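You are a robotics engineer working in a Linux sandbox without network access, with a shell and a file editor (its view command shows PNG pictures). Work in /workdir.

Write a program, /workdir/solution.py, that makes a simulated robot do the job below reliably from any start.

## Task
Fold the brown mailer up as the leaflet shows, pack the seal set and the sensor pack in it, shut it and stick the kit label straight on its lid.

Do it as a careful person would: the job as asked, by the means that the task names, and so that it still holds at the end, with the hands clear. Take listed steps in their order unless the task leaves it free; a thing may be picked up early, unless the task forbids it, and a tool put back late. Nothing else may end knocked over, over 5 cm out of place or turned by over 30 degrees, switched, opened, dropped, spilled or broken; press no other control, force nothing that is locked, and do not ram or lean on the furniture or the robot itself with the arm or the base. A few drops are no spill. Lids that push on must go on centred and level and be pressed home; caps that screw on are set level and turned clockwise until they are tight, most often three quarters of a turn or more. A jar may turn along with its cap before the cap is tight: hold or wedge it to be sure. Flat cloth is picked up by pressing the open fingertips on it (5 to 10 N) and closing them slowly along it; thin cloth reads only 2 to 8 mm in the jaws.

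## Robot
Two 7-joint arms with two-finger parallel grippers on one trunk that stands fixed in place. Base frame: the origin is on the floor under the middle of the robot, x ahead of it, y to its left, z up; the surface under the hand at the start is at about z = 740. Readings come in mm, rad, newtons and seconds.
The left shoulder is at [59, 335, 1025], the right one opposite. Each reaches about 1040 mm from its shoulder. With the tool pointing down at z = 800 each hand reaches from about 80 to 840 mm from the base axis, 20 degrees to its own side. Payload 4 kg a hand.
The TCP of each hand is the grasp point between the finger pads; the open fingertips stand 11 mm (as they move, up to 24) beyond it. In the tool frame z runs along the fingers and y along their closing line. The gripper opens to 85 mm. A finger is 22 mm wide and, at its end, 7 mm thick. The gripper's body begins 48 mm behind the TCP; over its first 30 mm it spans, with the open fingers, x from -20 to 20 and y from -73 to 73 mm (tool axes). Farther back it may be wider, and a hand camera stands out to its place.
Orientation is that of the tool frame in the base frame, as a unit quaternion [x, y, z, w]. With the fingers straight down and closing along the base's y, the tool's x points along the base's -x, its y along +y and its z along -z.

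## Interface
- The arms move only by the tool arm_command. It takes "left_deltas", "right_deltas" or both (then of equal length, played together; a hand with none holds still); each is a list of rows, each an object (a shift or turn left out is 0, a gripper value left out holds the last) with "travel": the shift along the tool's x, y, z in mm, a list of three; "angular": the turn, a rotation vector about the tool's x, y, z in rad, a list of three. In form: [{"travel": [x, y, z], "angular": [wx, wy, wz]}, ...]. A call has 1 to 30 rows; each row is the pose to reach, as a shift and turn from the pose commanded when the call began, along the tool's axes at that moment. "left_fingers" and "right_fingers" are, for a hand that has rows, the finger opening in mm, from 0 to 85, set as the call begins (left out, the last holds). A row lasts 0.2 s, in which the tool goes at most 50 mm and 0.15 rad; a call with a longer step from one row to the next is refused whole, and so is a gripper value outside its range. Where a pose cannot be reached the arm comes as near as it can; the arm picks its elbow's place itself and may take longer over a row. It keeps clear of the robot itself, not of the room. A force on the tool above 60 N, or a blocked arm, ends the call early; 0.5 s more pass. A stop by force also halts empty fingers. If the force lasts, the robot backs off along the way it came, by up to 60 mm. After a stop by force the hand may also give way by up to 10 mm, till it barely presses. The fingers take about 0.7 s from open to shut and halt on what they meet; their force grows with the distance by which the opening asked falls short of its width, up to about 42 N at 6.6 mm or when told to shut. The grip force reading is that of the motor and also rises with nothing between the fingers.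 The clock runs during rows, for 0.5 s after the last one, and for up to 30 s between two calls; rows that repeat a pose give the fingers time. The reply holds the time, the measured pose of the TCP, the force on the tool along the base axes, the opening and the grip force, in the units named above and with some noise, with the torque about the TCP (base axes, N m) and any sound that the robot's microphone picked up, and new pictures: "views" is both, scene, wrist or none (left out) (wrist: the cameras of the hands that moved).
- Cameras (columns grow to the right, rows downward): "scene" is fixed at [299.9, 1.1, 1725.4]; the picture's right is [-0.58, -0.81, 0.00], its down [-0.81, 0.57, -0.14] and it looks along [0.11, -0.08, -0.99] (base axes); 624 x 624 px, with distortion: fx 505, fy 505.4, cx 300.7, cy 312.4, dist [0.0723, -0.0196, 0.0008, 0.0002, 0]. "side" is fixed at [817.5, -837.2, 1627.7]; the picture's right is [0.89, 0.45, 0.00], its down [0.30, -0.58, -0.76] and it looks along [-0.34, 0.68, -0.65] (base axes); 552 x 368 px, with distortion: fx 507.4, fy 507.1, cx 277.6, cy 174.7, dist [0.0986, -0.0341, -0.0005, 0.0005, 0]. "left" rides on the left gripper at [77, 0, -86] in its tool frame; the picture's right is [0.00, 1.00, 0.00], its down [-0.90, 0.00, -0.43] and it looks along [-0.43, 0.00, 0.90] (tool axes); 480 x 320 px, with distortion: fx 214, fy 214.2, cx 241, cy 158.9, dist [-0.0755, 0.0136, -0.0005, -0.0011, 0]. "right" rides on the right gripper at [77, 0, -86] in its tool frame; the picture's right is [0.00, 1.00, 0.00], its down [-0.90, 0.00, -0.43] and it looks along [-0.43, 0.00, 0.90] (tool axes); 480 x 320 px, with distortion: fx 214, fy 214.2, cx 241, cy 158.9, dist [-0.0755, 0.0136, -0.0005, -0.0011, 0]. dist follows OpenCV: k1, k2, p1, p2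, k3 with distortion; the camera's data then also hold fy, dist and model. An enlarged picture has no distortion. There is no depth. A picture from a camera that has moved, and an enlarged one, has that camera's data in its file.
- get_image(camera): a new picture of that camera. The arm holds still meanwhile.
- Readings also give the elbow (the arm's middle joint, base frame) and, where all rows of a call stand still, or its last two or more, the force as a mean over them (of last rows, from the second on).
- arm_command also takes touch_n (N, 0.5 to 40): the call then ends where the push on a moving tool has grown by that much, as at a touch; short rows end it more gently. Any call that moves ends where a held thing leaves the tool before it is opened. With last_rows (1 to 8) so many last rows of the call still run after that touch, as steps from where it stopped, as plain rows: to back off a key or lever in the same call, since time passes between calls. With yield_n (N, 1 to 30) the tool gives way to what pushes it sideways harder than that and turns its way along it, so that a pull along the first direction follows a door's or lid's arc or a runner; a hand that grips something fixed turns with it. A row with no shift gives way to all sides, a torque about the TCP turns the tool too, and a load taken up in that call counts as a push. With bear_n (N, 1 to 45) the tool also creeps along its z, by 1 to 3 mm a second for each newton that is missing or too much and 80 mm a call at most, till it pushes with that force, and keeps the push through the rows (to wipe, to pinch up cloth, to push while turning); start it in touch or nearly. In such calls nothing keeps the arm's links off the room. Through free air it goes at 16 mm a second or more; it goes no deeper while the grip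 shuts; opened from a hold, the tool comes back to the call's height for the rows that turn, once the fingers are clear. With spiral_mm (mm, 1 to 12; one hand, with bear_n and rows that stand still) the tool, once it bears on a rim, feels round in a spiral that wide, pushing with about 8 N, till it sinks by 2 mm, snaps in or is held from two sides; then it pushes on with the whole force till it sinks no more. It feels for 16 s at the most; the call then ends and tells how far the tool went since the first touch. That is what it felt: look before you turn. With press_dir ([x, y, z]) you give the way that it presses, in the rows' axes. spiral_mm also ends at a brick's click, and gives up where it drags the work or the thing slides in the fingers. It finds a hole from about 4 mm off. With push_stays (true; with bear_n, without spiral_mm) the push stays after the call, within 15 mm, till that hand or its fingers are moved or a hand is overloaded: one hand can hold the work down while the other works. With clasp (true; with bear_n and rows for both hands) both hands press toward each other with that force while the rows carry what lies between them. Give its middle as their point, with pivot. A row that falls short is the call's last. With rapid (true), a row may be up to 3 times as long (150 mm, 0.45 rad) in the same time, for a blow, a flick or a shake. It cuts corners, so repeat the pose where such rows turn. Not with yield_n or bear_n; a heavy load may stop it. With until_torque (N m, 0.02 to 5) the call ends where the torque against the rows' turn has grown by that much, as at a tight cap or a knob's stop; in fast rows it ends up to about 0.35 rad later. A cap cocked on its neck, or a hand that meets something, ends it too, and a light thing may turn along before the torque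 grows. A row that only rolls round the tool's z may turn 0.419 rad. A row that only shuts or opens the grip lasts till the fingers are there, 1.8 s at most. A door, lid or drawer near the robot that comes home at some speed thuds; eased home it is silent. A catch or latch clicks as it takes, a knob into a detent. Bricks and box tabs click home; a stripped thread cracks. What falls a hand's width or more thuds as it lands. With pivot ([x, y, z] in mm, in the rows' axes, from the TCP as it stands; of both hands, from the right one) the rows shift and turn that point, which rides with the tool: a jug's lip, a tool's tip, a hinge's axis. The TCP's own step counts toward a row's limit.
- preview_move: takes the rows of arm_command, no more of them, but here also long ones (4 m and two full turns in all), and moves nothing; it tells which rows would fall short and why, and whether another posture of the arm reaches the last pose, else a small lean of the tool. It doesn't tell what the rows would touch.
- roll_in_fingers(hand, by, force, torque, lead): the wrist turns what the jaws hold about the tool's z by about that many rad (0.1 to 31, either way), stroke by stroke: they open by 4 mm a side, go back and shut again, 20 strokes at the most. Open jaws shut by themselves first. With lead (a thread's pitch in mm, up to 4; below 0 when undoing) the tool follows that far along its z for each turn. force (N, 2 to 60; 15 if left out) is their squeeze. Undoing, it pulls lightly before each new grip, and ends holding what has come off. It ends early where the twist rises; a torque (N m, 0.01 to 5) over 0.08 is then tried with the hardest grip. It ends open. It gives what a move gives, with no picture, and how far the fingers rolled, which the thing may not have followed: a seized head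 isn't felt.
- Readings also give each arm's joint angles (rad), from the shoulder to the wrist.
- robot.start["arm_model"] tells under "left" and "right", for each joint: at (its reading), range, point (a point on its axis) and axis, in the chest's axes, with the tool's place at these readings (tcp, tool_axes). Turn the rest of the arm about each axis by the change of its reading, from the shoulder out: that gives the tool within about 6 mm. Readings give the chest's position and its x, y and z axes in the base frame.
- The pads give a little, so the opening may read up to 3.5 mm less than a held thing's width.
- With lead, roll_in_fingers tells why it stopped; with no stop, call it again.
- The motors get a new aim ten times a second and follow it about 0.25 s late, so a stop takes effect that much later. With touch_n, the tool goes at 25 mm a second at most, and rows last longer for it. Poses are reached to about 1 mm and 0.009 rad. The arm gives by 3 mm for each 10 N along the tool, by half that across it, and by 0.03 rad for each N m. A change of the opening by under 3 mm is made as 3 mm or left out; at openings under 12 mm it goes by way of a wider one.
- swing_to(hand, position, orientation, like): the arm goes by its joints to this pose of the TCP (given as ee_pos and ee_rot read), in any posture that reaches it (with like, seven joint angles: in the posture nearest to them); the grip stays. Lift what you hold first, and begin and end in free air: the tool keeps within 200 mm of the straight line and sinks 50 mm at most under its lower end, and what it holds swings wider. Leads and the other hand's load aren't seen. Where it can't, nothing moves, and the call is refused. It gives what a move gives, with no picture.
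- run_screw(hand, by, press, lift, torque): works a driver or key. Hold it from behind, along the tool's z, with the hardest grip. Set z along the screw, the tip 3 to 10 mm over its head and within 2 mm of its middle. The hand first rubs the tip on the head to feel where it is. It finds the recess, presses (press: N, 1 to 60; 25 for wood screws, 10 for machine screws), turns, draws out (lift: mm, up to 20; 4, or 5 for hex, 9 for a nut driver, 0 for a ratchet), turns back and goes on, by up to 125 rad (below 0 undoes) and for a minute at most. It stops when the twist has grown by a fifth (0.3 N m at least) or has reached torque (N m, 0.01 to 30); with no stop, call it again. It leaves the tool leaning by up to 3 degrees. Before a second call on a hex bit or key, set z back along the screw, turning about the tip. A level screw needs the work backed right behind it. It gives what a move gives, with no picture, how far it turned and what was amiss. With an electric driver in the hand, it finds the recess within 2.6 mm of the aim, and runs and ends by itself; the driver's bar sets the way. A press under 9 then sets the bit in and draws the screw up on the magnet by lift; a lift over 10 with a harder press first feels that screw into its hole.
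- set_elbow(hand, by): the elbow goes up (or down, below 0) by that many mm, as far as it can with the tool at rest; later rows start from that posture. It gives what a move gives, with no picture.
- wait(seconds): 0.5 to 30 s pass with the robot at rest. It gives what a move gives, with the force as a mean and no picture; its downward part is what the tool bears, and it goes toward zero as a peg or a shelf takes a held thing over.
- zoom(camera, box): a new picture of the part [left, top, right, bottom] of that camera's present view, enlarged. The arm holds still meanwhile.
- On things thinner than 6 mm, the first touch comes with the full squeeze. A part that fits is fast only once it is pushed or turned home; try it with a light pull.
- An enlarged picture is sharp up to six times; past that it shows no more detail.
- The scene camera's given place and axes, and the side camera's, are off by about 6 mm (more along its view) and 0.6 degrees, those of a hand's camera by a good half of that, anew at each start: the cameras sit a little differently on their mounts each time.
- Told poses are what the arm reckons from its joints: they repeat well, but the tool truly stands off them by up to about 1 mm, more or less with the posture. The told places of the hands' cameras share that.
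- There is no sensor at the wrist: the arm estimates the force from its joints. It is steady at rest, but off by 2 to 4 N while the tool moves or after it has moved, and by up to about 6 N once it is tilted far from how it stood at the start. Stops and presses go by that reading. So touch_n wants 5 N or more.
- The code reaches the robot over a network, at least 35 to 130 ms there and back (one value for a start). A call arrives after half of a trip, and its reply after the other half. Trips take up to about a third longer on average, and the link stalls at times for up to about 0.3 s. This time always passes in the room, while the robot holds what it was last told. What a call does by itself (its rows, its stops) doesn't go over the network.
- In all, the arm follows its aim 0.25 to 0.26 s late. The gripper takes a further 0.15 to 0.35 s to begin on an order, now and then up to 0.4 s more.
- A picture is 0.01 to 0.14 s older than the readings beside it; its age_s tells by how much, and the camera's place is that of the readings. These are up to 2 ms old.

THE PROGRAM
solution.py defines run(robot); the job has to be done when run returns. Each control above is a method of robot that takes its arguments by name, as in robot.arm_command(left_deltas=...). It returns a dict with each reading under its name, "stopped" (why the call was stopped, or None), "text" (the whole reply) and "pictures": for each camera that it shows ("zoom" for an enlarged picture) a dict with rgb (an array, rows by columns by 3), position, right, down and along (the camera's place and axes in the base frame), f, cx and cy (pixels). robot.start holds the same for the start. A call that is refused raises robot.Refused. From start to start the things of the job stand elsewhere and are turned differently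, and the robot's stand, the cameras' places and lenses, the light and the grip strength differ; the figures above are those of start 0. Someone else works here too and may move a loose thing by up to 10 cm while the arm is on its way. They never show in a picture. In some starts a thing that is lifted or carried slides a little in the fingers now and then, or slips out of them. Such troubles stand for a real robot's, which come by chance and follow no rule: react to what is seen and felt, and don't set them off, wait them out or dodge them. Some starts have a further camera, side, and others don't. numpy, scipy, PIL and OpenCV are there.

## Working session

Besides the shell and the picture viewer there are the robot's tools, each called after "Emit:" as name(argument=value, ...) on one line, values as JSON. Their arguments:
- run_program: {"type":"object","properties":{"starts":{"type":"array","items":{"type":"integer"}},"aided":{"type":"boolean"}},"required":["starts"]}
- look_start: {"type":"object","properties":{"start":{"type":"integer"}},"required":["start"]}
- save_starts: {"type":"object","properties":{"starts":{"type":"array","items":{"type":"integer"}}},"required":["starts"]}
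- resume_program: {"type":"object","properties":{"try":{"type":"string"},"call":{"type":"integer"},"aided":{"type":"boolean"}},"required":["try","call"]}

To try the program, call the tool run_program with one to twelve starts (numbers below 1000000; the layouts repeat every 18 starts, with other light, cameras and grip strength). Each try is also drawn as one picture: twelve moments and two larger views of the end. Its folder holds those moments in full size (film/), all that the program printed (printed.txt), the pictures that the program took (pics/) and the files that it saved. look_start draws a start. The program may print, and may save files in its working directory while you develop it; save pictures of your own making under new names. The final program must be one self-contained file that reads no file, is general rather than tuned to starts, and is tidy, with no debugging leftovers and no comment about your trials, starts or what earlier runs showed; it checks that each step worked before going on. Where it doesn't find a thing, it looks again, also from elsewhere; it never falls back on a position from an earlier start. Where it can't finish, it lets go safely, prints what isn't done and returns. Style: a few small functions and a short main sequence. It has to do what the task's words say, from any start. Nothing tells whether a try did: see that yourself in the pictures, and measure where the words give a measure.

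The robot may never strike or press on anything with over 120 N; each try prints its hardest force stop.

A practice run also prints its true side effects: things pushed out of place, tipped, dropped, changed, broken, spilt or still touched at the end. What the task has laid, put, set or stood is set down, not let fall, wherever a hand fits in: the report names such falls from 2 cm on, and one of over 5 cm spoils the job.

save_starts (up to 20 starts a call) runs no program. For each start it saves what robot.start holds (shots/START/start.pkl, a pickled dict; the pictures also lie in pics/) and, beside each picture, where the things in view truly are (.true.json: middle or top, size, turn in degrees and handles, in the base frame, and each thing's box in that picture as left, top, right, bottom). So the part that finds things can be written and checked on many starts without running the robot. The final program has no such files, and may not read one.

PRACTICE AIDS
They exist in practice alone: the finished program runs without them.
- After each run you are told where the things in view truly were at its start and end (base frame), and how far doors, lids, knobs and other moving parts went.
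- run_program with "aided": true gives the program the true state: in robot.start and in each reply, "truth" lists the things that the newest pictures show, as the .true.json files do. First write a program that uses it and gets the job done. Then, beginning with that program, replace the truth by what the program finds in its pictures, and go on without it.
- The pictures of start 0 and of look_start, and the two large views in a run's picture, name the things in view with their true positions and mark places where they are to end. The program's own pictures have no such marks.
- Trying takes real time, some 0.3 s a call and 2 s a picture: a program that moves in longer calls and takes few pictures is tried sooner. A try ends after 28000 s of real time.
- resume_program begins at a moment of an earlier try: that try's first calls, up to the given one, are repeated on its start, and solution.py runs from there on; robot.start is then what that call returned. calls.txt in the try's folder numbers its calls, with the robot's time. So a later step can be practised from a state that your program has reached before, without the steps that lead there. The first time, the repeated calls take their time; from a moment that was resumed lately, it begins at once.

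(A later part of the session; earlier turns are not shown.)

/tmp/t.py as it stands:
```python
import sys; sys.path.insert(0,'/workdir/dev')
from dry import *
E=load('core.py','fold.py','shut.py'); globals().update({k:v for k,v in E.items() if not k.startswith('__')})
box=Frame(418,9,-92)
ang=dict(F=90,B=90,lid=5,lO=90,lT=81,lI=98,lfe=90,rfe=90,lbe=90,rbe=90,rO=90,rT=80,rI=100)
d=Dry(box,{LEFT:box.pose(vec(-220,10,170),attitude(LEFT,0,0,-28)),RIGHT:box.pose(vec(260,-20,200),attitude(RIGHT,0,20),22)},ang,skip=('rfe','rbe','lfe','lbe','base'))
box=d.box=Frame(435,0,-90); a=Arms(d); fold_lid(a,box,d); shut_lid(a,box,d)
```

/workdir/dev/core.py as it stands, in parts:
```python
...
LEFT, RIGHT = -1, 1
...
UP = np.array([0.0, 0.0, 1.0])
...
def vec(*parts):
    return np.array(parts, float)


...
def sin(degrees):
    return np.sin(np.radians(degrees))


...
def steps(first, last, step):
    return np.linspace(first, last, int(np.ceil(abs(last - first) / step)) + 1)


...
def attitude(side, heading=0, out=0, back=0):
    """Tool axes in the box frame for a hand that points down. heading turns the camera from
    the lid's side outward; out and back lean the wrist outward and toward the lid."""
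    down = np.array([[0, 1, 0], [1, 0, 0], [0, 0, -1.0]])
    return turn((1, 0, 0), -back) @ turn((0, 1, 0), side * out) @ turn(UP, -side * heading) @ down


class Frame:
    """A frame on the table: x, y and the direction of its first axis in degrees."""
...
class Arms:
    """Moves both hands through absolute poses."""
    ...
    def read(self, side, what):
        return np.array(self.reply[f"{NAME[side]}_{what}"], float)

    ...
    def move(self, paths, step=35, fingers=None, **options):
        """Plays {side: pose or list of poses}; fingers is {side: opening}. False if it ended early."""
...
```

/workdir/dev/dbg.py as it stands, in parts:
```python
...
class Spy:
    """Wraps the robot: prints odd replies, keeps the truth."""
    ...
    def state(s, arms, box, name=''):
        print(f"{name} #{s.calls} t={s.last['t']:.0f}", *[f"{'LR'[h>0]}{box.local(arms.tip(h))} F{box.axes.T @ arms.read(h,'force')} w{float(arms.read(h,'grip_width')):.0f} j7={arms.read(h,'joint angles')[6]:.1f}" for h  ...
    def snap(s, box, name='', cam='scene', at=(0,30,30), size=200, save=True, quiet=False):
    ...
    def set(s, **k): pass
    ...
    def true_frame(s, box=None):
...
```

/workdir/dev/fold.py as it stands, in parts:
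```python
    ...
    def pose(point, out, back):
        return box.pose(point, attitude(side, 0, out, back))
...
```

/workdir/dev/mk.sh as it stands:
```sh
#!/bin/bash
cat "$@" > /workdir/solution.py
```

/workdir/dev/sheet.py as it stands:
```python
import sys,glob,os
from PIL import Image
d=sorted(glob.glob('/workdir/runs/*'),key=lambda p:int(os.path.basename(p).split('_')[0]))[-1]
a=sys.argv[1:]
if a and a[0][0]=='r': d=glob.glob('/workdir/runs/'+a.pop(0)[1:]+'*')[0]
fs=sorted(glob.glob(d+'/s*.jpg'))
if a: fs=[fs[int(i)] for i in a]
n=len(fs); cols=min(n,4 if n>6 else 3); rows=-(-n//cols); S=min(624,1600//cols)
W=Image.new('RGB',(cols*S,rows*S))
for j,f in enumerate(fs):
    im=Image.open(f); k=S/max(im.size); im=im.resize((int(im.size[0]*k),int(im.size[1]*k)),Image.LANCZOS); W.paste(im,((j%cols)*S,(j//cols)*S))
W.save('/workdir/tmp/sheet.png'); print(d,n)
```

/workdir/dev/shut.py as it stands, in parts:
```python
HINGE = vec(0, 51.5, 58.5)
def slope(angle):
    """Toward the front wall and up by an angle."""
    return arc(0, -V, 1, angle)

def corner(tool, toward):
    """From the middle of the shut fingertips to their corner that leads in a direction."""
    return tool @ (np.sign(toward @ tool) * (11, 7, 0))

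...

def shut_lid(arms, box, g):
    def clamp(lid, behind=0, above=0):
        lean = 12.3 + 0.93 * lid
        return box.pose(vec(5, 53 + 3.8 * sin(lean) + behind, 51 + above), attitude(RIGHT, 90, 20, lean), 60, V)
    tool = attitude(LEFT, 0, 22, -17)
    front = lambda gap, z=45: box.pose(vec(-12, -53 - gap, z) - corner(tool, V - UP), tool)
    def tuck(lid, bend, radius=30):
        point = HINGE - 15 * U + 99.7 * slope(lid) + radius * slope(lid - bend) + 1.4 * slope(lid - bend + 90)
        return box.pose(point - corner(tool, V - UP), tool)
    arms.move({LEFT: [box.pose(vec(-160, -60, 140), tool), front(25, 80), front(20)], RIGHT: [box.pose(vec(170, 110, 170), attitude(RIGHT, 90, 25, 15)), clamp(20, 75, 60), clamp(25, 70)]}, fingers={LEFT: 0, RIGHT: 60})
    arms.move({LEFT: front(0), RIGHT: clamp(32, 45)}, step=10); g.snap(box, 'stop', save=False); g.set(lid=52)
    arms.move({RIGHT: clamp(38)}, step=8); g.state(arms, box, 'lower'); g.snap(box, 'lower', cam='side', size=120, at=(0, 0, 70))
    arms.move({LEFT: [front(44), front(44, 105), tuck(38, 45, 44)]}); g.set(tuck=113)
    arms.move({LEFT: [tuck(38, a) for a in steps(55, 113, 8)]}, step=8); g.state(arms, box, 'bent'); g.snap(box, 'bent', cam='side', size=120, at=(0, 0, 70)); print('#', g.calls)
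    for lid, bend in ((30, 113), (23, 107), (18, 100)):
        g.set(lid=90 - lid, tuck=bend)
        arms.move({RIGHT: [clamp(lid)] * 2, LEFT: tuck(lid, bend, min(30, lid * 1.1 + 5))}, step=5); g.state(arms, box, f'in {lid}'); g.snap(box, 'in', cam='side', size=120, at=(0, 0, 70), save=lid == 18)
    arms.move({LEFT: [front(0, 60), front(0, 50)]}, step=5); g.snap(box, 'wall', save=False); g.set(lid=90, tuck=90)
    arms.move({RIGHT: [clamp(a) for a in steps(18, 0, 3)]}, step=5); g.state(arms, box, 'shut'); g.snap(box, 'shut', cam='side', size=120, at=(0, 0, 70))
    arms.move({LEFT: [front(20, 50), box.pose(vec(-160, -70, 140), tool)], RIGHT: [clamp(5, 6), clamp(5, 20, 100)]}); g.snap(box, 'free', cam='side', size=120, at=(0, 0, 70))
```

View /workdir/tmp/sheet.png

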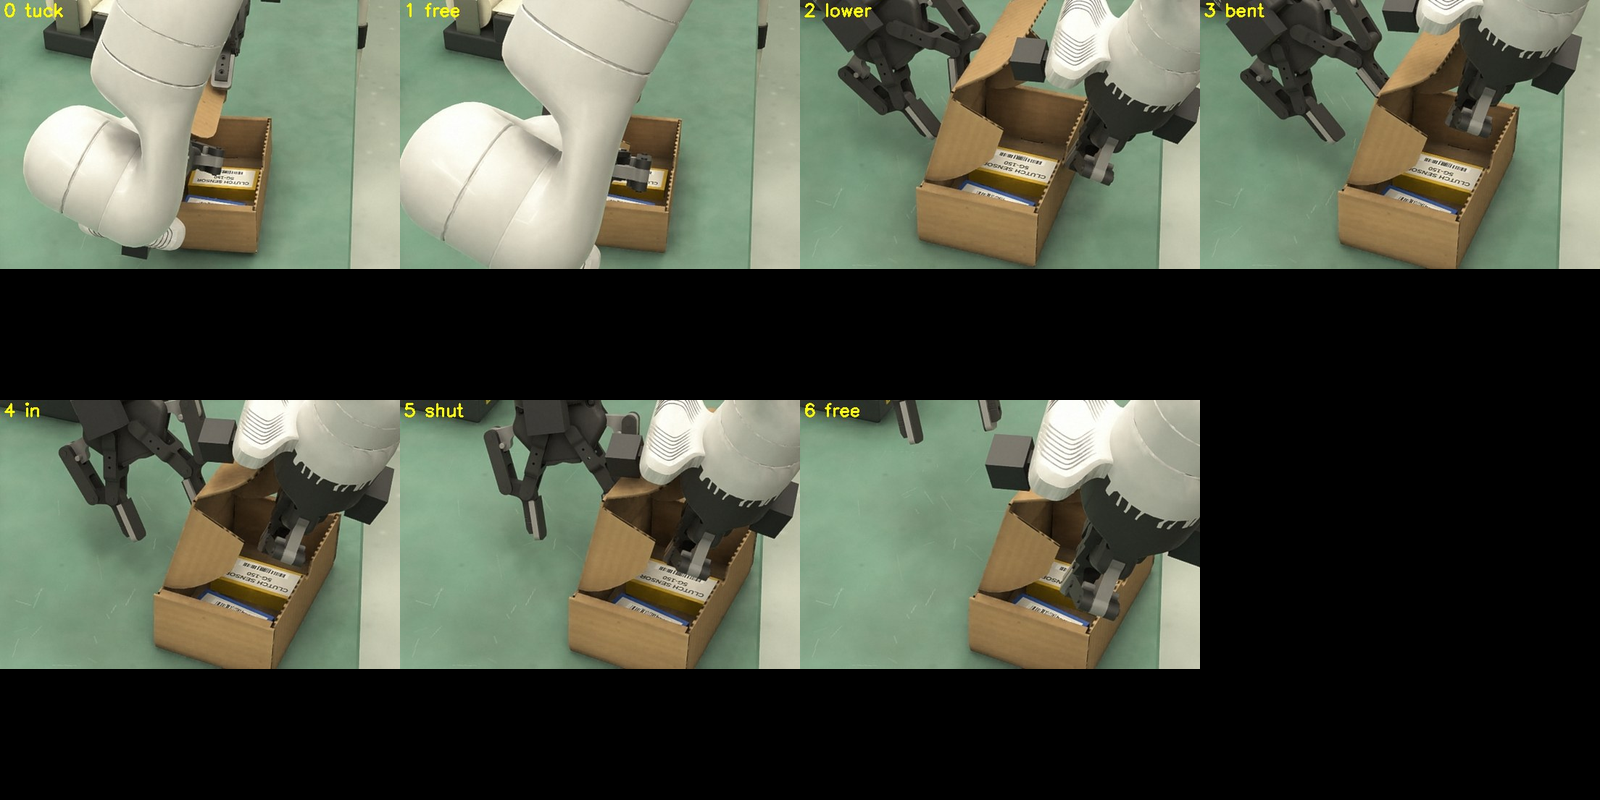

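```bash
cd /workdir/dev; python3 - <<'E'
s=open('shut.py').read()
i=s.index('def shut_lid')
s=s[:i]+'''def shut_lid(arms, box, g):
    def clamp(lid, behind=0, above=0):
        lean = 12.3 + 0.93 * lid
        return box.pose(vec(5, 53 + 3.8 * sin(lean) + behind, 51 + above), attitude(RIGHT, 90, 20, lean), 60, V)
    def tuck(lid, bend, radius, gap=0):
        """The left fingertips on the tuck's outer face, their middle at a radius from its crease."""
        tool, normal = attitude(LEFT, 0, 22, np.interp(lid - bend, (-50, 0), (-17, 0))), slope(lid - bend + 90)
        point = HINGE - 10 * U + 99.7 * slope(lid) + radius * slope(lid - bend)
        return box.pose(point + (1.4 + gap - corner(tool, -normal) @ normal * -1 * -1 * -1 * -1) * normal, tool)
    tool = attitude(LEFT, 0, 22, -17)
    front = lambda gap, z=45: box.pose(vec(-12, -53 - gap, z) - corner(tool, V - UP), tool)
    arms.move({LEFT: [box.pose(vec(-160, 20, 230), attitude(LEFT, 30, 25)), tuck(80, 55, 24, 40)], RIGHT: [box.pose(vec(190, 110, 170), attitude(RIGHT, 90, 25, 25))]}, fingers={LEFT: 0, RIGHT: 60})
    arms.move({LEFT: [tuck(a, 55, 24) for a in steps(80, 36, 4)]}, step=10); g.set(lid=54); g.state(arms, box, 'lower'); g.snap(box, 'lower', cam='side', size=120, at=(0, 0, 70))
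    arms.move({RIGHT: [clamp(36, 50, 50), clamp(36, 25, 10)]})
    arms.move({RIGHT: clamp(36)}, step=8); g.state(arms, box, 'clamp'); g.snap(box, 'clamp', save=False); g.set(tuck=113)
    arms.move({LEFT: [tuck(36, a, np.interp(a, (55, 100), (24, 32))) for a in steps(55, 113, 8)]}, step=8); g.state(arms, box, 'bent'); g.snap(box, 'bent', cam='side', size=120, at=(0, 0, 70)); print('#', g.calls)
    for lid, bend, radius in ((30, 113, 32), (23, 107, 30), (18, 100, 24)):
        g.set(lid=90 - lid, tuck=bend)
        arms.move({RIGHT: [clamp(lid)] * 2, LEFT: tuck(lid, bend, radius)}, step=5); g.state(arms, box, f'in {lid}'); g.snap(box, 'in', cam='side', size=120, at=(0, 0, 70), save=lid == 18)
    arms.move({LEFT: [front(0, 60), front(0, 50)]}, step=5); g.snap(box, 'wall', save=False); g.set(lid=90, tuck=90)
    arms.move({RIGHT: [clamp(a) for a in steps(18, 0, 3)]}, step=5); g.state(arms, box, 'shut'); g.snap(box, 'shut', cam='side', size=120, at=(0, 0, 70))
    arms.move({LEFT: [front(20, 50), box.pose(vec(-160, -50, 160), tool)], RIGHT: [clamp(5, 6), clamp(5, 20, 100)]}); g.snap(box, 'free', cam='side', size=120, at=(0, 0, 70))
'''.replace("- corner(tool, -normal) @ normal * -1 * -1 * -1 * -1","+ corner(tool, normal) @ normal")
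open('shut.py','w').write(s)
E
cat > m12.py <<'E'

def run(robot):
    g = Spy(robot); arms = Arms(g); box = g.true_frame(Frame(426, -10, -90)); print(box.x, box.y, box.yaw)
    shut_lid(arms, box, g)
E
python3 /tmp/t.py | tail -12; ./mk.sh core.py dbg.py fold.py shut.py m12.py; sed -n 278,284p ../runs/030*/calls.txt
```

```text
# 0
#20 L[-10, -54, 115]w0 (15): l.tuck=-5(pad@6) 
#21 R[5, 60, 83]w60 (8):  REACH r718..r718
#22 R[5, 35, 73]w60 (4): r.B=1(pad@3) r.lid=2(pad@3) 
#23 L[-10, -48, 89]w0 (9): l.tuck=0(pad@8) 
# 0
#24 L[-10, -51, 78]w0 R[5, 33, 70]w60 (3): l.tuck=-0(pad@0) r.B=1(pad@0) r.lid=1(pad@0) l.lid=8(inner@2) 
#25 L[-10, -56, 69]w0 R[5, 30, 68]w60 (3): l.lid=6(pad@0) l.tuck=-2(pad@0) r.B=1(pad@0) r.lid=1(pad@0) 
#26 L[-10, -59, 67]w0 R[5, 29, 66]w60 (2): l.F=8(pad@0) l.tuck=1(pad@0) r.B=1(pad@0) r.lid=1(pad@0) 
#27 L[-6, -64, 49]w0 (5): l.F=1(pad@4) l.tuck=2(pad@0) 
#28 R[5, 24, 57]w60 (7): r.B=1(pad@6) r.lid=1(pad@6) 
#29 L[-160, -50, 160]w0 R[5, 45, 160]w60 (7): r.B=6(pad@0) r.lid=5(pad@0) 
278 406.9 s arm_command
279 408.2 s arm_command
280 408.3 s zoom
281 408.3 s zoom
282 408.4 s zoom
283 414.6 s arm_command
284 415.8 s arm_command
```

Emit:
resume_program(try="030_start15", call=281, aided=true)

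```text
start 15: the program ran to its end; ended at 433 s after 24 calls; force stops 0; side effects: none; picture: runs/031_start15/film.png
truly, at the start (base frame, mm): brown mailer middle [472.0, -23.0, 741.0], turned -107.0 degrees; seal set middle [433.0, 320.0, 748.0], turned -65.0 degrees; brown mailer inside top [476.0, -24.0, 743.0], turned -107.0 degrees; sensor pack middle [667.0, 178.0, 748.0], turned 58.0 degrees; kit label middle [580.0, -322.0, 815.0], turned -102.0 degrees; brown mailer right back ear middle [517.0, -148.0, 741.0], turned to 0.0 degrees (shut 90.0, open 0.0); brown mailer right lid wing middle [597.0, -161.0, 741.0], turned to 0.0 degrees (shut 90.0, open 0.0); brown mailer right outer wall middle [439.0, -135.0, 741.0], turned to -0.0 degrees (shut 90.0, open 0.0); brown mailer right wall top middle [430.0, -165.0, 741.0], turned to -0.0 degrees (shut 90.0, open 0.0); brown mailer right inner wall middle [421.0, -195.0, 741.0], turned to -0.0 degrees (shut 90.0, open 0.0); brown mailer back wall middle [549.0, -45.0, 741.0], turned to -0.0 degrees (shut 90.0, open 0.0); brown mailer lid middle [624.0, -68.0, 741.0], turned to -0.0 degrees (shut 90.0, open 0.0); brown mailer right front ear middle [367.0, -103.0, 741.0], turned to -0.0 degrees (shut 90.0, open 0.0); label dispenser middle [663.0, -340.0, 797.0], turned -102.0 degrees; brown mailer tuck flap middle [696.0, -89.0, 741.0], turned to -0.0 degrees (shut 90.0, open 0.0); brown mailer front wall middle [396.0, 0.0, 741.0], turned to 0.0 degrees (shut 90.0, open 0.0)
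truly, at the end (base frame, mm): brown mailer middle [438.0, -5.0, 741.0], turned -99.0 degrees; seal set middle [449.0, 44.0, 751.0], turned -18.0 degrees; brown mailer inside top [442.0, -5.0, 743.0], turned -99.0 degrees; sensor pack middle [430.0, -23.0, 751.0], turned -11.0 degrees; kit label middle [580.0, -322.0, 815.0], turned -102.0 degrees; brown mailer lid middle [452.0, -7.0, 833.0], turned to 44.8 degrees (shut 90.0, open 0.0); brown mailer tuck flap middle [392.0, 3.0, 862.0], turned to 56.3 degrees (shut 90.0, open 0.0); brown mailer right lid wing middle [426.0, -76.0, 819.0], turned to 103.1 degrees (shut 90.0, open 0.0); brown mailer left lid wing middle [449.0, 67.0, 819.0], turned to 103.3 degrees (shut 90.0, open 0.0); brown mailer right wall top middle [424.0, -89.0, 799.0], turned to 78.4 degrees (shut 90.0, open 0.0); brown mailer back wall middle [488.0, -13.0, 770.0], turned to 91.2 degrees (shut 90.0, open 0.0); brown mailer left wall top middle [451.0, 80.0, 799.0], turned to 80.9 degrees (shut 90.0, open 0.0); brown mailer right inner wall middle [425.0, -85.0, 772.0], turned to 100.7 degrees (shut 90.0, open 0.0); brown mailer right back ear middle [452.0, -93.0, 768.0], turned to 89.5 degrees (shut 90.0, open 0.0); brown mailer right outer wall middle [424.0, -92.0, 770.0], turned to 89.6 degrees (shut 90.0, open 0.0); brown mailer front wall middle [387.0, 4.0, 770.0], turned to 90.6 degrees (shut 90.0, open 0.0)
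truly, parts that move: brown mailer right back ear turns from 90 (shut) to 0 (open) degrees: 0 at the start, 0 to 89.5 on the way, 89.5 at the end; brown mailer right lid wing turns from 90 (shut) to 0 (open) degrees: 0 at the start, -0.9 to 172 on the way, 103.1 at the end; brown mailer right outer wall turns from 90 (shut) to 0 (open) degrees: -0 at the start, -0 to 89.6 on the way, 89.6 at the end; brown mailer right wall top turns from 90 (shut) to 0 (open) degrees: -0 at the start, -0 to 78.6 on the way, 78.4 at the end; brown mailer right inner wall turns from 90 (shut) to 0 (open) degrees: -0 at the start, -0 to 100.7 on the way, 100.7 at the end; brown mailer back wall turns from 90 (shut) to 0 (open) degrees: -0 at the start, -0 to 91.3 on the way, 91.2 at the end; brown mailer lid turns from 90 (shut) to 0 (open) degrees: -0 at the start, -0 to 80.8 on the way, 44.8 at the end; brown mailer right front ear turns from 90 (shut) to 0 (open) degrees: -0 at the start, -0 to -0 on the way, -0 at the end
425.6961082628322 -9.999562969980154 -89.74463152297318
lower #4 t=416 L[-11.8 -54.7 114.5] F[-0.  -0.5  1.5] w0 j7=0.0 R[191.9 112.  174.4] F[-0.9  1.9  2. ] w60 j7=-1.3
  [0 lower] base[-1.   1.3  1. ] dyaw-0 tilt0 F=91 B=91 lid=47 tuck=70 lbe=90 lO=90 lT=81 lI=98 rT=78 lW=103 rW=103
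clamp #8 t=420 L[-11.7 -54.7 114.9] F[-0.5 -1.8  1.1] w0 j7=0.0 R[ 5.  36.1 73.4] F[1.9 6.1 1.6] w60 j7=-1.7
  [0 clamp] base[-0.  -0.7  1. ] dyaw-1 tilt0 F=90 B=91 lid=48 tuck=70 rbe=90 lT=81 rO=90 rT=78 rI=101 lW=103 rW=103
bent #10 t=422 L[-11.4 -50.5  88.5] F[-0.8 -5.6  2.5] w0 j7=0.2 R[ 5.  35.7 72.7] F[1.9 5.2 0.1] w60 j7=-1.7
  [1 bent] base[-1.   4.3  1. ] dyaw-3 tilt0 F=90 B=91 lid=56 tuck=98 rbe=90 lT=81 rO=90 rT=78 rI=101 lW=103 rW=103
# 11
in 30 #12 t=424 L[-11.4 -52.9  78.5] F[-1.6 -3.4  2.6] w0 j7=0.1 R[ 4.7 33.6 70.9] F[1.4 6.4 0.1] w60 j7=-1.7
  [1 in] base[-1.   4.3  1. ] dyaw-3 tilt0 F=90 B=91 lid=62 tuck=98 rbe=90 lT=81 rO=90 rT=78 rI=101 lW=103 rW=103
in 23 #14 t=425 L[-11.1 -56.9  68.6] F[-0.5 -3.   2.3] w0 j7=0.1 R[ 5.4 30.8 68. ] F[0.4 7.4 0. ] w60 j7=-1.6
  [1 in] base[0.  4.3 1. ] dyaw-4 tilt0 F=91 B=91 lid=68 tuck=94 rbe=90 lT=81 rO=90 rT=78 rI=101 lW=103 rW=103
in 18 #16 t=426 L[-11.6 -60.7  66. ] F[-0.2 -3.3  0.5] w0 j7=0.1 R[ 5.4 29.1 65.8] F[0.7 5.4 1.3] w60 j7=-1.6
  [2 in] base[0.  3.3 1. ] dyaw-4 tilt0 F=91 B=91 lid=70 tuck=86 rbe=90 lT=81 rO=90 rT=78 rI=101 lW=103 rW=103
  [2 wall] base[0.  4.3 1. ] dyaw-4 tilt0 F=91 B=91 lid=75 tuck=83 rbe=90 lT=81 rO=90 rT=78 rI=101 lW=103 rW=103
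shut #20 t=430 L[ -6.6 -65.3  49.3] F[ 0.2 -2.5 -0.1] w0 j7=0.1 R[ 3.6 25.5 63.8] F[ 1.6  2.8 11.9] w61 j7=-1.4
  [3 shut] base[0.  3.3 1. ] dyaw-4 tilt0 F=91 B=91 lid=81 tuck=74 rbe=90 lT=81 rO=90 rT=78 rI=101 lW=104 rW=103
   !#22 stopped in row 3 (right hand): the held thing left the tool; the commanded pose is now the measured one
  [4 free] base[-4.9 12.3  1. ] dyaw-9 tilt0 F=91 B=91 lid=45 tuck=56 rbe=90 lT=81 rO=90 rT=78 rI=101 lW=103 rW=103
```

```bash
cd /workdir; python3 dev/sheet.py 1 2 3
```

```text
/workdir/runs/031_start15 3
```

View /workdir/tmp/sheet.png

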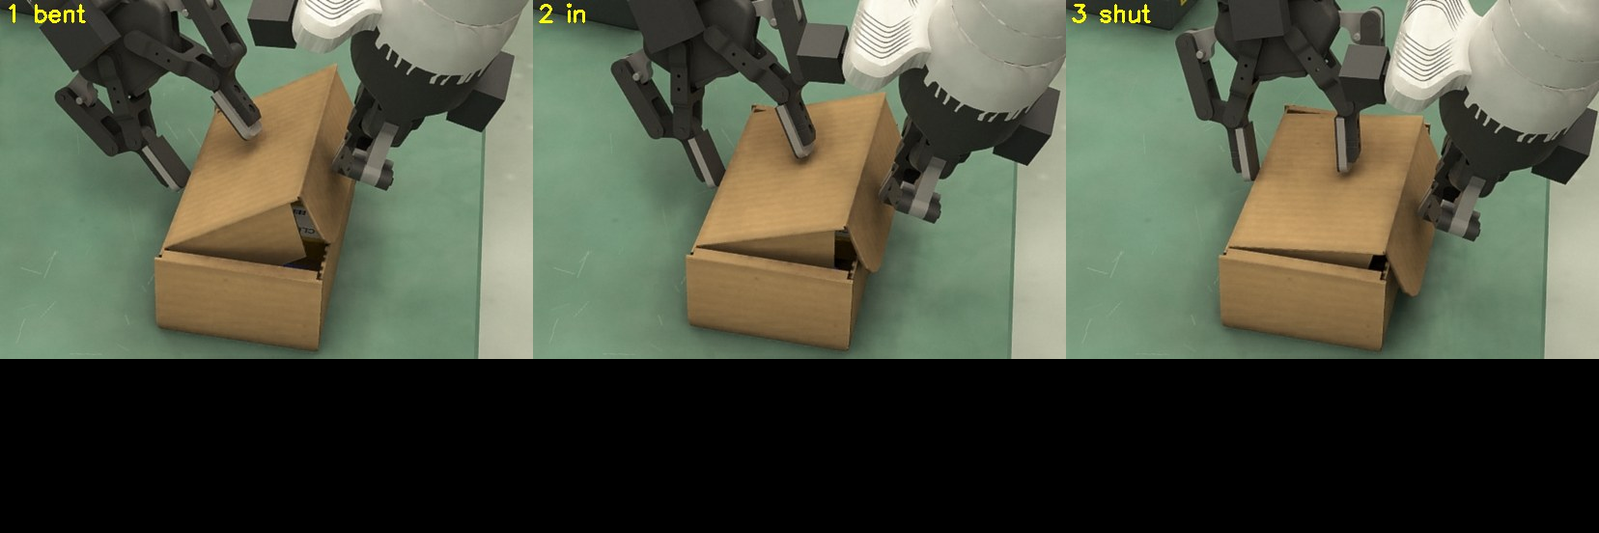

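```bash
cd /workdir/dev; python3 - <<'E'
s=open('shut.py').read()
s=s.replace("vec(5, 53 + 3.8 * sin(lean) + behind, 51 + above)","vec(-6, 49.5 + 3.8 * sin(lean) + behind, 51 + above)")
s=s.replace("HINGE - 10 * U + 99.7 * slope(lid)","HINGE + 99.7 * slope(lid)").replace("vec(-12, -53 - gap, z)","vec(0, -53 - gap, z)")
s=s.replace("steps(55, 113, 8)","steps(55, 126, 8)").replace("((30, 113, 32), (23, 107, 30), (18, 100, 24))","((30, 126, 32), (23, 120, 32), (18, 108, 26))")
s=s.replace("steps(80, 36, 4)]","steps(80, 34, 4)]")
s=s.replace("RIGHT: [clamp(5, 6), clamp(5, 20, 100)]","RIGHT: [clamp(5, 8), clamp(5, 20, 100)]")
open('shut.py','w').write(s)
E
python3 /tmp/t.py | tail -11; ./mk.sh core.py dbg.py fold.py shut.py m12.py
```

```text
#20 L[0, -56, 112]w0 (16): l.tuck=-5(pad@5) 
#21 R[-6, 56, 83]w60 (8):  REACH r718..r718
#22 R[-6, 31, 73]w60 (4): r.B=-2(pad@3) r.lid=0(pad@3) 
#23 L[0, -42, 85]w0 (10): l.tuck=-4(pad@9) l.lid=4(inner@9) 
# 0
#24 L[0, -44, 75]w0 R[-6, 29, 70]w60 (3): l.lid=2(inner@2) l.tuck=-2(pad@0) r.B=-2(pad@0) r.lid=0(pad@0) 
#25 L[0, -49, 64]w0 R[-6, 27, 68]w60 (3): l.F=2(pad@2) l.lid=0(pad@0) l.tuck=-3(pad@0) r.B=-2(pad@0) r.lid=0(pad@0) 
#26 L[0, -56, 63]w0 R[-6, 25, 66]w60 (2): l.F=2(pad@0) l.lid=4(pad@0) l.tuck=-2(pad@0) r.B=-2(pad@0) r.lid=1(pad@0) 
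#27 L[6, -64, 49]w0 (5): l.F=1(pad@4) l.tuck=3(pad@0) 
#28 R[-6, 21, 57]w60 (7): r.B=-3(pad@6) r.lid=-1(pad@6) 
#29 L[-160, -50, 160]w0 R[-6, 42, 160]w60 (7): r.B=5(pad@0) r.lid=5(pad@0) 
```

Emit:
resume_program(try="030_start15", call=281, aided=true)

```text
start 15: the program ran to its end; ended at 433 s after 24 calls; force stops 0; side effects: none; picture: runs/032_start15/film.png
truly, at the start (base frame, mm): brown mailer middle [472.0, -23.0, 741.0], turned -107.0 degrees; seal set middle [433.0, 320.0, 748.0], turned -65.0 degrees; brown mailer inside top [476.0, -24.0, 743.0], turned -107.0 degrees; sensor pack middle [667.0, 178.0, 748.0], turned 58.0 degrees; kit label middle [580.0, -322.0, 815.0], turned -102.0 degrees; brown mailer right back ear middle [517.0, -148.0, 741.0], turned to 0.0 degrees (shut 90.0, open 0.0); brown mailer right lid wing middle [597.0, -161.0, 741.0], turned to 0.0 degrees (shut 90.0, open 0.0); brown mailer right outer wall middle [439.0, -135.0, 741.0], turned to -0.0 degrees (shut 90.0, open 0.0); brown mailer right wall top middle [430.0, -165.0, 741.0], turned to -0.0 degrees (shut 90.0, open 0.0); brown mailer right inner wall middle [421.0, -195.0, 741.0], turned to -0.0 degrees (shut 90.0, open 0.0); brown mailer back wall middle [549.0, -45.0, 741.0], turned to -0.0 degrees (shut 90.0, open 0.0); brown mailer lid middle [624.0, -68.0, 741.0], turned to -0.0 degrees (shut 90.0, open 0.0); brown mailer right front ear middle [367.0, -103.0, 741.0], turned to -0.0 degrees (shut 90.0, open 0.0); label dispenser middle [663.0, -340.0, 797.0], turned -102.0 degrees; brown mailer tuck flap middle [696.0, -89.0, 741.0], turned to -0.0 degrees (shut 90.0, open 0.0); brown mailer front wall middle [396.0, 0.0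, 741.0], turned to 0.0 degrees (shut 90.0, open 0.0)
truly, at the end (base frame, mm): brown mailer middle [439.0, -5.0, 741.0], turned -95.0 degrees; seal set middle [445.0, 43.0, 751.0], turned -14.0 degrees; sensor pack middle [432.0, -24.0, 751.0], turned -6.0 degrees; kit label middle [580.0, -322.0, 815.0], turned -102.0 degrees; brown mailer lid middle [452.0, -7.0, 832.0], turned to 46.4 degrees (shut 90.0, open 0.0); brown mailer tuck flap middle [391.0, -2.0, 860.0], turned to 56.4 degrees (shut 90.0, open 0.0); brown mailer right lid wing middle [432.0, -78.0, 818.0], turned to 103.1 degrees (shut 90.0, open 0.0); brown mailer left lid wing middle [444.0, 67.0, 818.0], turned to 103.2 degrees (shut 90.0, open 0.0); brown mailer back wall middle [489.0, -9.0, 770.0], turned to 91.1 degrees (shut 90.0, open 0.0); brown mailer right wall top middle [432.0, -90.0, 799.0], turned to 78.1 degrees (shut 90.0, open 0.0); brown mailer left wall top middle [445.0, 79.0, 799.0], turned to 80.8 degrees (shut 90.0, open 0.0); brown mailer right inner wall middle [432.0, -87.0, 772.0], turned to 101.0 degrees (shut 90.0, open 0.0); brown mailer front wall middle [388.0, -1.0, 770.0], turned to 90.9 degrees (shut 90.0, open 0.0); brown mailer left inner wall middle [445.0, 76.0, 772.0], turned to 98.4 degrees (shut 90.0, open 0.0); brown mailer right outer wall middle [432.0, -94.0, 770.0], turned to 89.6 degrees (shut 90.0, open 0.0); brown mailer left outer wall middle [446.0, 83.0, 770.0], turned to 89.6 degrees (shut 90.0, open 0.0)
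truly, parts that move: brown mailer right back ear turns from 90 (shut) to 0 (open) degrees: 0 at the start, 0 to 0 on the way, 0 at the end; brown mailer right lid wing turns from 90 (shut) to 0 (open) degrees: 0 at the start, 0 to 103.2 on the way, 103.1 at the end; brown mailer right outer wall turns from 90 (shut) to 0 (open) degrees: -0 at the start, -0 to 89.6 on the way, 89.6 at the end; brown mailer right wall top turns from 90 (shut) to 0 (open) degrees: -0 at the start, -0 to 78.4 on the way, 78.1 at the end; brown mailer right inner wall turns from 90 (shut) to 0 (open) degrees: -0 at the start, -0 to 101 on the way, 101 at the end; brown mailer back wall turns from 90 (shut) to 0 (open) degrees: -0 at the start, -0 to 91.3 on the way, 91.1 at the end; brown mailer lid turns from 90 (shut) to 0 (open) degrees: -0 at the start, -0 to 80.8 on the way, 46.4 at the end; brown mailer right front ear turns from 90 (shut) to 0 (open) degrees: -0 at the start, -0 to -0 on the way, -0 at the end
425.87553885666324 -9.867793330507928 -89.47579379802008
lower #4 t=417 L[ -1.  -57.2 111.1] F[ 0.1 -0.2  2. ] w0 j7=-0.0 R[191.9 111.9 174.4] F[-1.   1.6  1.9] w60 j7=-1.3
  [0 lower] base[0.1 1.1 1. ] dyaw-1 tilt0 F=90 B=91 lid=49 tuck=69 lO=90 lT=81 lI=98 rT=78 rI=101 lW=103 rW=103
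clamp #8 t=421 L[ -0.9 -57.3 111. ] F[-0.6 -1.4  0.5] w0 j7=-0.0 R[-5.9 32.5 73.4] F[1.4 6.  3. ] w60 j7=-1.8
  [0 clamp] base[ 0.1 -0.9  1. ] dyaw-1 tilt0 F=90 B=91 lid=50 tuck=69 lT=81 lI=98 rO=90 rT=78 rI=101 lW=103 rW=103
bent #10 t=423 L[ -0.9 -49.8  86.3] F[ -1.7 -13.2   8.7] w0 j7=0.1 R[-4.5 36.3 72.7] F[ 1.7 12.4  0.3] w61 j7=-1.8
  [1 bent] base[1.2 5.1 1. ] dyaw-2 tilt0 F=91 B=91 lid=62 tuck=99 lO=90 lT=81 lI=98 rT=78 rI=101 lW=103 rW=103
# 11
in 30 #12 t=425 L[ -0.8 -51.9  76. ] F[ -1.  -13.3   7. ] w0 j7=0.1 R[-4.2 35.3 70.5] F[ 2.2 14.2 -1.9] w61 j7=-1.7
  [1 in] base[1.2 7.1 1. ] dyaw-2 tilt0 F=91 B=91 lid=68 tuck=95 lO=90 lT=81 lI=98 rT=78 rI=101 lW=103 rW=103
in 23 #14 t=426 L[ -0.8 -56.3  63.8] F[ -0.5 -10.6   5.3] w0 j7=0.1 R[-4.9 32.7 68. ] F[ 2.9 13.2 -0.1] w61 j7=-1.6
  [1 in] base[1.2 6.1 1. ] dyaw-2 tilt0 F=91 B=91 lid=75 tuck=88 lO=90 lT=81 lI=98 rT=78 rI=101 lW=103 rW=103
in 18 #16 t=427 L[ -1.3 -58.9  62.8] F[-1.9 -6.9  2.7] w0 j7=0.1 R[-5.  29.4 66.2] F[ 2.8  8.6 -0.4] w61 j7=-1.6
  [2 in] base[1.2 4.1 2. ] dyaw-2 tilt0 F=91 B=91 lid=75 tuck=88 lO=90 lT=81 lI=98 rT=78 rI=101 lW=103 rW=103
  [2 wall] base[3.1 0.1 1. ] dyaw2 tilt0 F=91 B=91 lid=80 tuck=80 lO=90 lT=81 lI=98 rT=78 rI=101 lW=103 rW=103
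shut #20 t=430 L[  5.9 -67.1  49.2] F[ 0.1 -3.8  0.8] w0 j7=0.0 R[-6.8 22.8 63.8] F[ 3.1  4.6 11. ] w61 j7=-1.4
  [3 shut] base[3.1 0.1 1. ] dyaw2 tilt0 F=91 B=91 lid=81 tuck=79 lO=90 lT=81 lI=98 rT=78 rI=101 lW=104 rW=103
   !#22 stopped in row 3 (right hand): the held thing left the tool; the commanded pose is now the measured one
  [4 free] base[-4.7 13.2  1. ] dyaw-6 tilt0 F=91 B=91 lid=46 tuck=56 lO=90 lT=81 lI=98 rO=90 rT=78 rI=101 lW=103 rW=103
```

```bash
cd /workdir/dev; python3 - <<'E'
s=open('shut.py').read()
i=s.index('def shut_lid')
s=s[:i]+'''def shut_lid(arms, box, g):
    def clamp(lid, behind=0, above=0):
        lean = 12.3 + 0.93 * lid
        return box.pose(vec(-6, 49.5 + 3.8 * sin(lean) + behind, 51 + above), attitude(RIGHT, 90, 20, lean), 60, V)
    def tuck(lid, bend, radius, gap=0, lean=-17):
        """The rear edge of the left fingertips on the tuck's outer face."""
        tool, normal = attitude(LEFT, 0, 22, lean), slope(lid - bend + 90)
        point = HINGE + 99.7 * slope(lid) + radius * slope(lid - bend) + (1.4 + gap) * normal
        return box.pose(point - corner(tool, V - UP), tool)
    arms.move({LEFT: [box.pose(vec(-160, 20, 230), attitude(LEFT, 30, 25)), tuck(80, 55, 13, 50, 0)], RIGHT: [box.pose(vec(190, 110, 170), attitude(RIGHT, 90, 25, 25))]}, fingers={LEFT: 0, RIGHT: 60})
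    arms.move({LEFT: [tuck(a, 55, 13, np.interp(a, (55, 80), (0, 10)), 0) for a in steps(80, 34, 4)]}, step=10); g.set(lid=52); g.state(arms, box, 'lower'); g.snap(box, 'lower', save=False)
    arms.move({RIGHT: [clamp(36, 50, 50), clamp(36, 25, 10)]})
    arms.move({RIGHT: clamp(37)}, step=8); g.state(arms, box, 'clamp'); g.snap(box, 'clamp', save=False)
    arms.move({LEFT: [tuck(40, 50, 13, 10, 0), tuck(40, 50, 36, 10)]}); g.snap(box, 'off', save=False); g.set(tuck=113)
    arms.move({LEFT: [tuck(41, a, np.interp(a, (60, 120), (36, 33))) for a in steps(50, 123, 8)]}, step=8); g.state(arms, box, 'bent'); g.snap(box, 'bent', cam='side', size=120, at=(0, 0, 70)); print('#', g.calls)
    for lid, bend, radius in ((30, 123, 33), (22, 114, 29)):
        g.set(lid=90 - lid, tuck=bend)
        arms.move({RIGHT: [clamp(lid - 3)] * 2, LEFT: tuck(lid, bend, radius)}, step=5); g.state(arms, box, f'in {lid}'); g.snap(box, 'in', cam='side', size=120, at=(0, 0, 70), save=lid == 22)
    arms.move({LEFT: [tuck(22, 114, 25, 20)]}, step=5); g.snap(box, 'wall', save=False); g.set(lid=90, tuck=90)
    for lid in (10, 3, -3):
        arms.move({RIGHT: [clamp(lid)] * 2}, step=5); g.state(arms, box, f'shut {lid}'); g.snap(box, 'shut', cam='side', size=120, at=(0, 0, 70), save=lid < 0)
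    arms.move({LEFT: [box.pose(vec(-160, -50, 160), attitude(LEFT, 0, 22))], RIGHT: [clamp(5, 8), clamp(5, 20, 100)]}); g.snap(box, 'free', cam='side', size=120, at=(0, 0, 70))
    arms.robot.wait(seconds=3); g.snap(box, 'later', save=False)
'''
open('shut.py','w').write(s)
E
python3 /tmp/t.py 2>&1| tail -14 | head -11; ./mk.sh core.py dbg.py fold.py shut.py m12.py
```

```text
# 0
#25 L[6, -46, 75]w0 R[-6, 28, 69]w60 (4): l.lid=1(pad@0) l.tuck=-3(pad@0) r.B=-2(pad@1) r.lid=-2(pad@1) 
#26 L[6, -53, 66]w0 R[-6, 25, 66]w60 (3): l.lid=1(pad@0) l.tuck=-4(pad@0) r.B=-2(pad@0) r.lid=-2(pad@0) l.F=5(pad@2) 
#27 L[6, -73, 69]w0 (5): l.F=6(pad@0) l.tuck=4(pad@0) 
#28 R[-6, 23, 62]w60 (3): r.B=-3(pad@1) r.lid=1(pad@1) 
#29 R[-6, 22, 59]w60 (2): r.B=-3(pad@0) r.lid=-0(pad@0) 
#30 R[-6, 21, 56]w60 (2): r.B=-3(pad@0) r.lid=-2(pad@0) 
#31 L[-160, -50, 160]w0 R[-6, 42, 160]w60 (6): r.B=5(pad@0) r.lid=5(pad@0) 
Traceback (most recent call last):
  File "/tmp/t.py", line 7, in <module>
    box=d.box=Frame(435,0,-90); a=Arms(d); fold_lid(a,box,d); shut_lid(a,box,d)
```

Emit:
resume_program(try="030_start15", call=281, aided=true)

```text
start 15: the program ran to its end; ended at 438 s after 29 calls; force stops 0; side effects: none; picture: runs/033_start15/film.png
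truly, at the start (base frame, mm): brown mailer middle [472.0, -23.0, 741.0], turned -107.0 degrees; seal set middle [433.0, 320.0, 748.0], turned -65.0 degrees; brown mailer inside top [476.0, -24.0, 743.0], turned -107.0 degrees; sensor pack middle [667.0, 178.0, 748.0], turned 58.0 degrees; kit label middle [580.0, -322.0, 815.0], turned -102.0 degrees; brown mailer right back ear middle [517.0, -148.0, 741.0], turned to 0.0 degrees (shut 90.0, open 0.0); brown mailer right lid wing middle [597.0, -161.0, 741.0], turned to 0.0 degrees (shut 90.0, open 0.0); brown mailer right outer wall middle [439.0, -135.0, 741.0], turned to -0.0 degrees (shut 90.0, open 0.0); brown mailer right wall top middle [430.0, -165.0, 741.0], turned to -0.0 degrees (shut 90.0, open 0.0); brown mailer right inner wall middle [421.0, -195.0, 741.0], turned to -0.0 degrees (shut 90.0, open 0.0); brown mailer back wall middle [549.0, -45.0, 741.0], turned to -0.0 degrees (shut 90.0, open 0.0); brown mailer lid middle [624.0, -68.0, 741.0], turned to -0.0 degrees (shut 90.0, open 0.0); brown mailer right front ear middle [367.0, -103.0, 741.0], turned to -0.0 degrees (shut 90.0, open 0.0); label dispenser middle [663.0, -340.0, 797.0], turned -102.0 degrees; brown mailer tuck flap middle [696.0, -89.0, 741.0], turned to -0.0 degrees (shut 90.0, open 0.0); brown mailer front wall middle [396.0, 0.0, 741.0], turned to 0.0 degrees (shut 90.0, open 0.0)
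truly, at the end (base frame, mm): brown mailer middle [423.0, -10.0, 741.0], turned -90.0 degrees; sensor pack middle [420.0, -28.0, 751.0], turned -2.0 degrees; kit label middle [580.0, -322.0, 815.0], turned -102.0 degrees; brown mailer lid middle [424.0, -10.0, 806.0], turned to 80.9 degrees (shut 90.0, open 0.0); brown mailer back wall middle [474.0, -10.0, 770.0], turned to 90.9 degrees (shut 90.0, open 0.0); brown mailer right wall top middle [423.0, -95.0, 799.0], turned to 78.4 degrees (shut 90.0, open 0.0); brown mailer left wall top middle [423.0, 76.0, 799.0], turned to 80.9 degrees (shut 90.0, open 0.0); brown mailer left lid wing middle [421.0, 62.0, 786.0], turned to 105.7 degrees (shut 90.0, open 0.0); brown mailer right lid wing middle [421.0, -82.0, 786.0], turned to 103.1 degrees (shut 90.0, open 0.0); brown mailer tuck flap middle [375.0, -9.0, 788.0], turned to 97.5 degrees (shut 90.0, open 0.0); brown mailer right inner wall middle [423.0, -91.0, 772.0], turned to 100.8 degrees (shut 90.0, open 0.0); brown mailer left inner wall middle [423.0, 72.0, 772.0], turned to 98.3 degrees (shut 90.0, open 0.0); brown mailer left front ear middle [394.0, 76.0, 769.0], turned to 89.4 degrees (shut 90.0, open 0.0); brown mailer left outer wall middle [423.0, 79.0, 770.0], turned to 89.6 degrees (shut 90.0, open 0.0); brown mailer right outer wall middle [423.0, -98.0, 770.0], turned to 89.6 degrees (shut 90.0, open 0.0); brown mailer front wall middle [371.0, -9.0, 770.0], turned to 89.7 degrees (shut 90.0, open 0.0)
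truly, parts that move: brown mailer right back ear turns from 90 (shut) to 0 (open) degrees: 0 at the start, 0 to 0 on the way, 0 at the end; brown mailer right lid wing turns from 90 (shut) to 0 (open) degrees: 0 at the start, 0 to 103.2 on the way, 103.1 at the end; brown mailer right outer wall turns from 90 (shut) to 0 (open) degrees: -0 at the start, -0 to 89.6 on the way, 89.6 at the end; brown mailer right wall top turns from 90 (shut) to 0 (open) degrees: -0 at the start, -0 to 78.4 on the way, 78.4 at the end; brown mailer right inner wall turns from 90 (shut) to 0 (open) degrees: -0 at the start, -0 to 100.8 on the way, 100.8 at the end; brown mailer back wall turns from 90 (shut) to 0 (open) degrees: -0 at the start, -0 to 91.3 on the way, 90.9 at the end; brown mailer lid turns from 90 (shut) to 0 (open) degrees: -0 at the start, -0 to 81.2 on the way, 80.9 at the end; brown mailer right front ear turns from 90 (shut) to 0 (open) degrees: -0 at the start, -0 to -0 on the way, -0 at the end
425.87553885666324 -9.867793330507928 -89.47579379802008
lower #4 t=417 L[  5.7 -55.4 113.2] F[-0.9 -0.7  2.5] w0 j7=-0.1 R[191.8 112.4 174.1] F[-1.   1.5  1.6] w60 j7=-1.3
  [-1 lower] base[0.1 0.1 1. ] dyaw-1 tilt0 F=90 B=91 lid=50 tuck=67 lO=90 lT=81 lI=98 rT=78 rI=101 lW=103 rW=103
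clamp #7 t=420 L[  5.6 -55.5 113.3] F[-1.6 -1.5  2.2] w0 j7=-0.1 R[-6.2 32.8 73.4] F[1.7 6.5 1.7] w60 j7=-1.8
  [-1 clamp] base[0.1 0.1 1. ] dyaw-1 tilt0 F=90 B=91 lid=50 tuck=68 lT=81 lI=98 rO=90 rT=78 rI=101 lW=103 rW=103
  [-1 off] base[-0.9 -1.9  1. ] dyaw-1 tilt0 F=90 B=91 lid=49 tuck=56 lT=81 lI=98 rO=90 rT=78 rI=101 lW=103 rW=103
bent #11 t=425 L[  6.1 -45.3  89.9] F[-0.9 -7.   2.3] w0 j7=-0.1 R[-6.3 33.2 73.6] F[1.3 8.2 2.2] w60 j7=-1.8
  [0 bent] base[0.1 0.1 1. ] dyaw-1 tilt0 F=90 B=91 lid=50 tuck=116 lT=81 lI=98 rO=90 rT=78 rI=101 lW=103 rW=103
# 13
in 30 #14 t=426 L[  6.3 -49.2  74.4] F[-0.3 -6.9  1.9] w0 j7=-0.1 R[-5.9 30.2 70.5] F[0.6 6.8 3.7] w60 j7=-1.7
  [0 in] base[0.1 1.1 1. ] dyaw-1 tilt0 F=90 B=91 lid=60 tuck=116 lT=81 lI=98 rO=90 rT=78 rI=101 lW=103 rW=103
in 22 #16 t=428 L[  5.5 -55.2  65.2] F[ 0.9 -4.   0.1] w0 j7=-0.1 R[-6.6 27.5 67.4] F[-0.3  5.1  3. ] w60 j7=-1.6
  [1 in] base[0.1 1.1 1. ] dyaw-1 tilt0 F=90 B=91 lid=68 tuck=108 lT=81 lI=98 rO=90 rT=78 rI=101 lW=103 rW=103
  [1 wall] base[ 0.1 -0.9  1. ] dyaw-1 tilt0 F=90 B=91 lid=68 tuck=104 lT=81 lI=98 rO=90 rT=78 rI=101 lW=103 rW=103
shut 10 #20 t=430 L[  5.6 -73.6  68.1] F[-0.9 -1.2 -0.2] w0 j7=-0.1 R[-6.1 22.8 62.9] F[0.9 2.1 1. ] w60 j7=-1.5
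  [1 shut] base[ 0.1 -3.9  1. ] dyaw-1 tilt0 F=90 B=91 lid=77 tuck=100 lT=81 lI=98 rO=90 rT=78 rI=101 lW=103 rW=103
shut 3 #22 t=432 L[  5.7 -73.6  68.2] F[-0.4 -1.4 -0.8] w0 j7=-0.1 R[-5.6 22.8 62.7] F[3.6 3.  7.2] w60 j7=-1.4
  [1 shut] base[ 0.1 -3.9  1. ] dyaw-1 tilt0 F=90 B=91 lid=80 tuck=98 lT=81 lI=98 rO=90 rT=78 rI=101 lW=104 rW=103
shut -3 #24 t=432 L[  5.7 -73.7  68.2] F[-0.9 -1.6 -1. ] w0 j7=-0.1 R[-6.3 21.6 64.6] F[ 3.4  1.5 14.4] w62 j7=-1.4
  [2 shut] base[ 0.1 -3.9  1. ] dyaw-1 tilt0 F=90 B=91 lid=81 tuck=98 lT=81 lI=98 rO=90 rT=78 rI=101 lW=105 rW=103
  [3 free] base[ 0.1 -2.9  1. ] dyaw-1 tilt0 B=91 lid=81 tuck=98 lO=90 lT=81 lI=98 rO=90 rT=78 rI=101 lW=106 rW=103
  [3 later] base[ 0.1 -2.9  1. ] dyaw-1 tilt0 B=91 lid=81 tuck=98 lfe=89 lO=90 lT=81 lI=98 rT=78 rI=101 lW=106 rW=103
```

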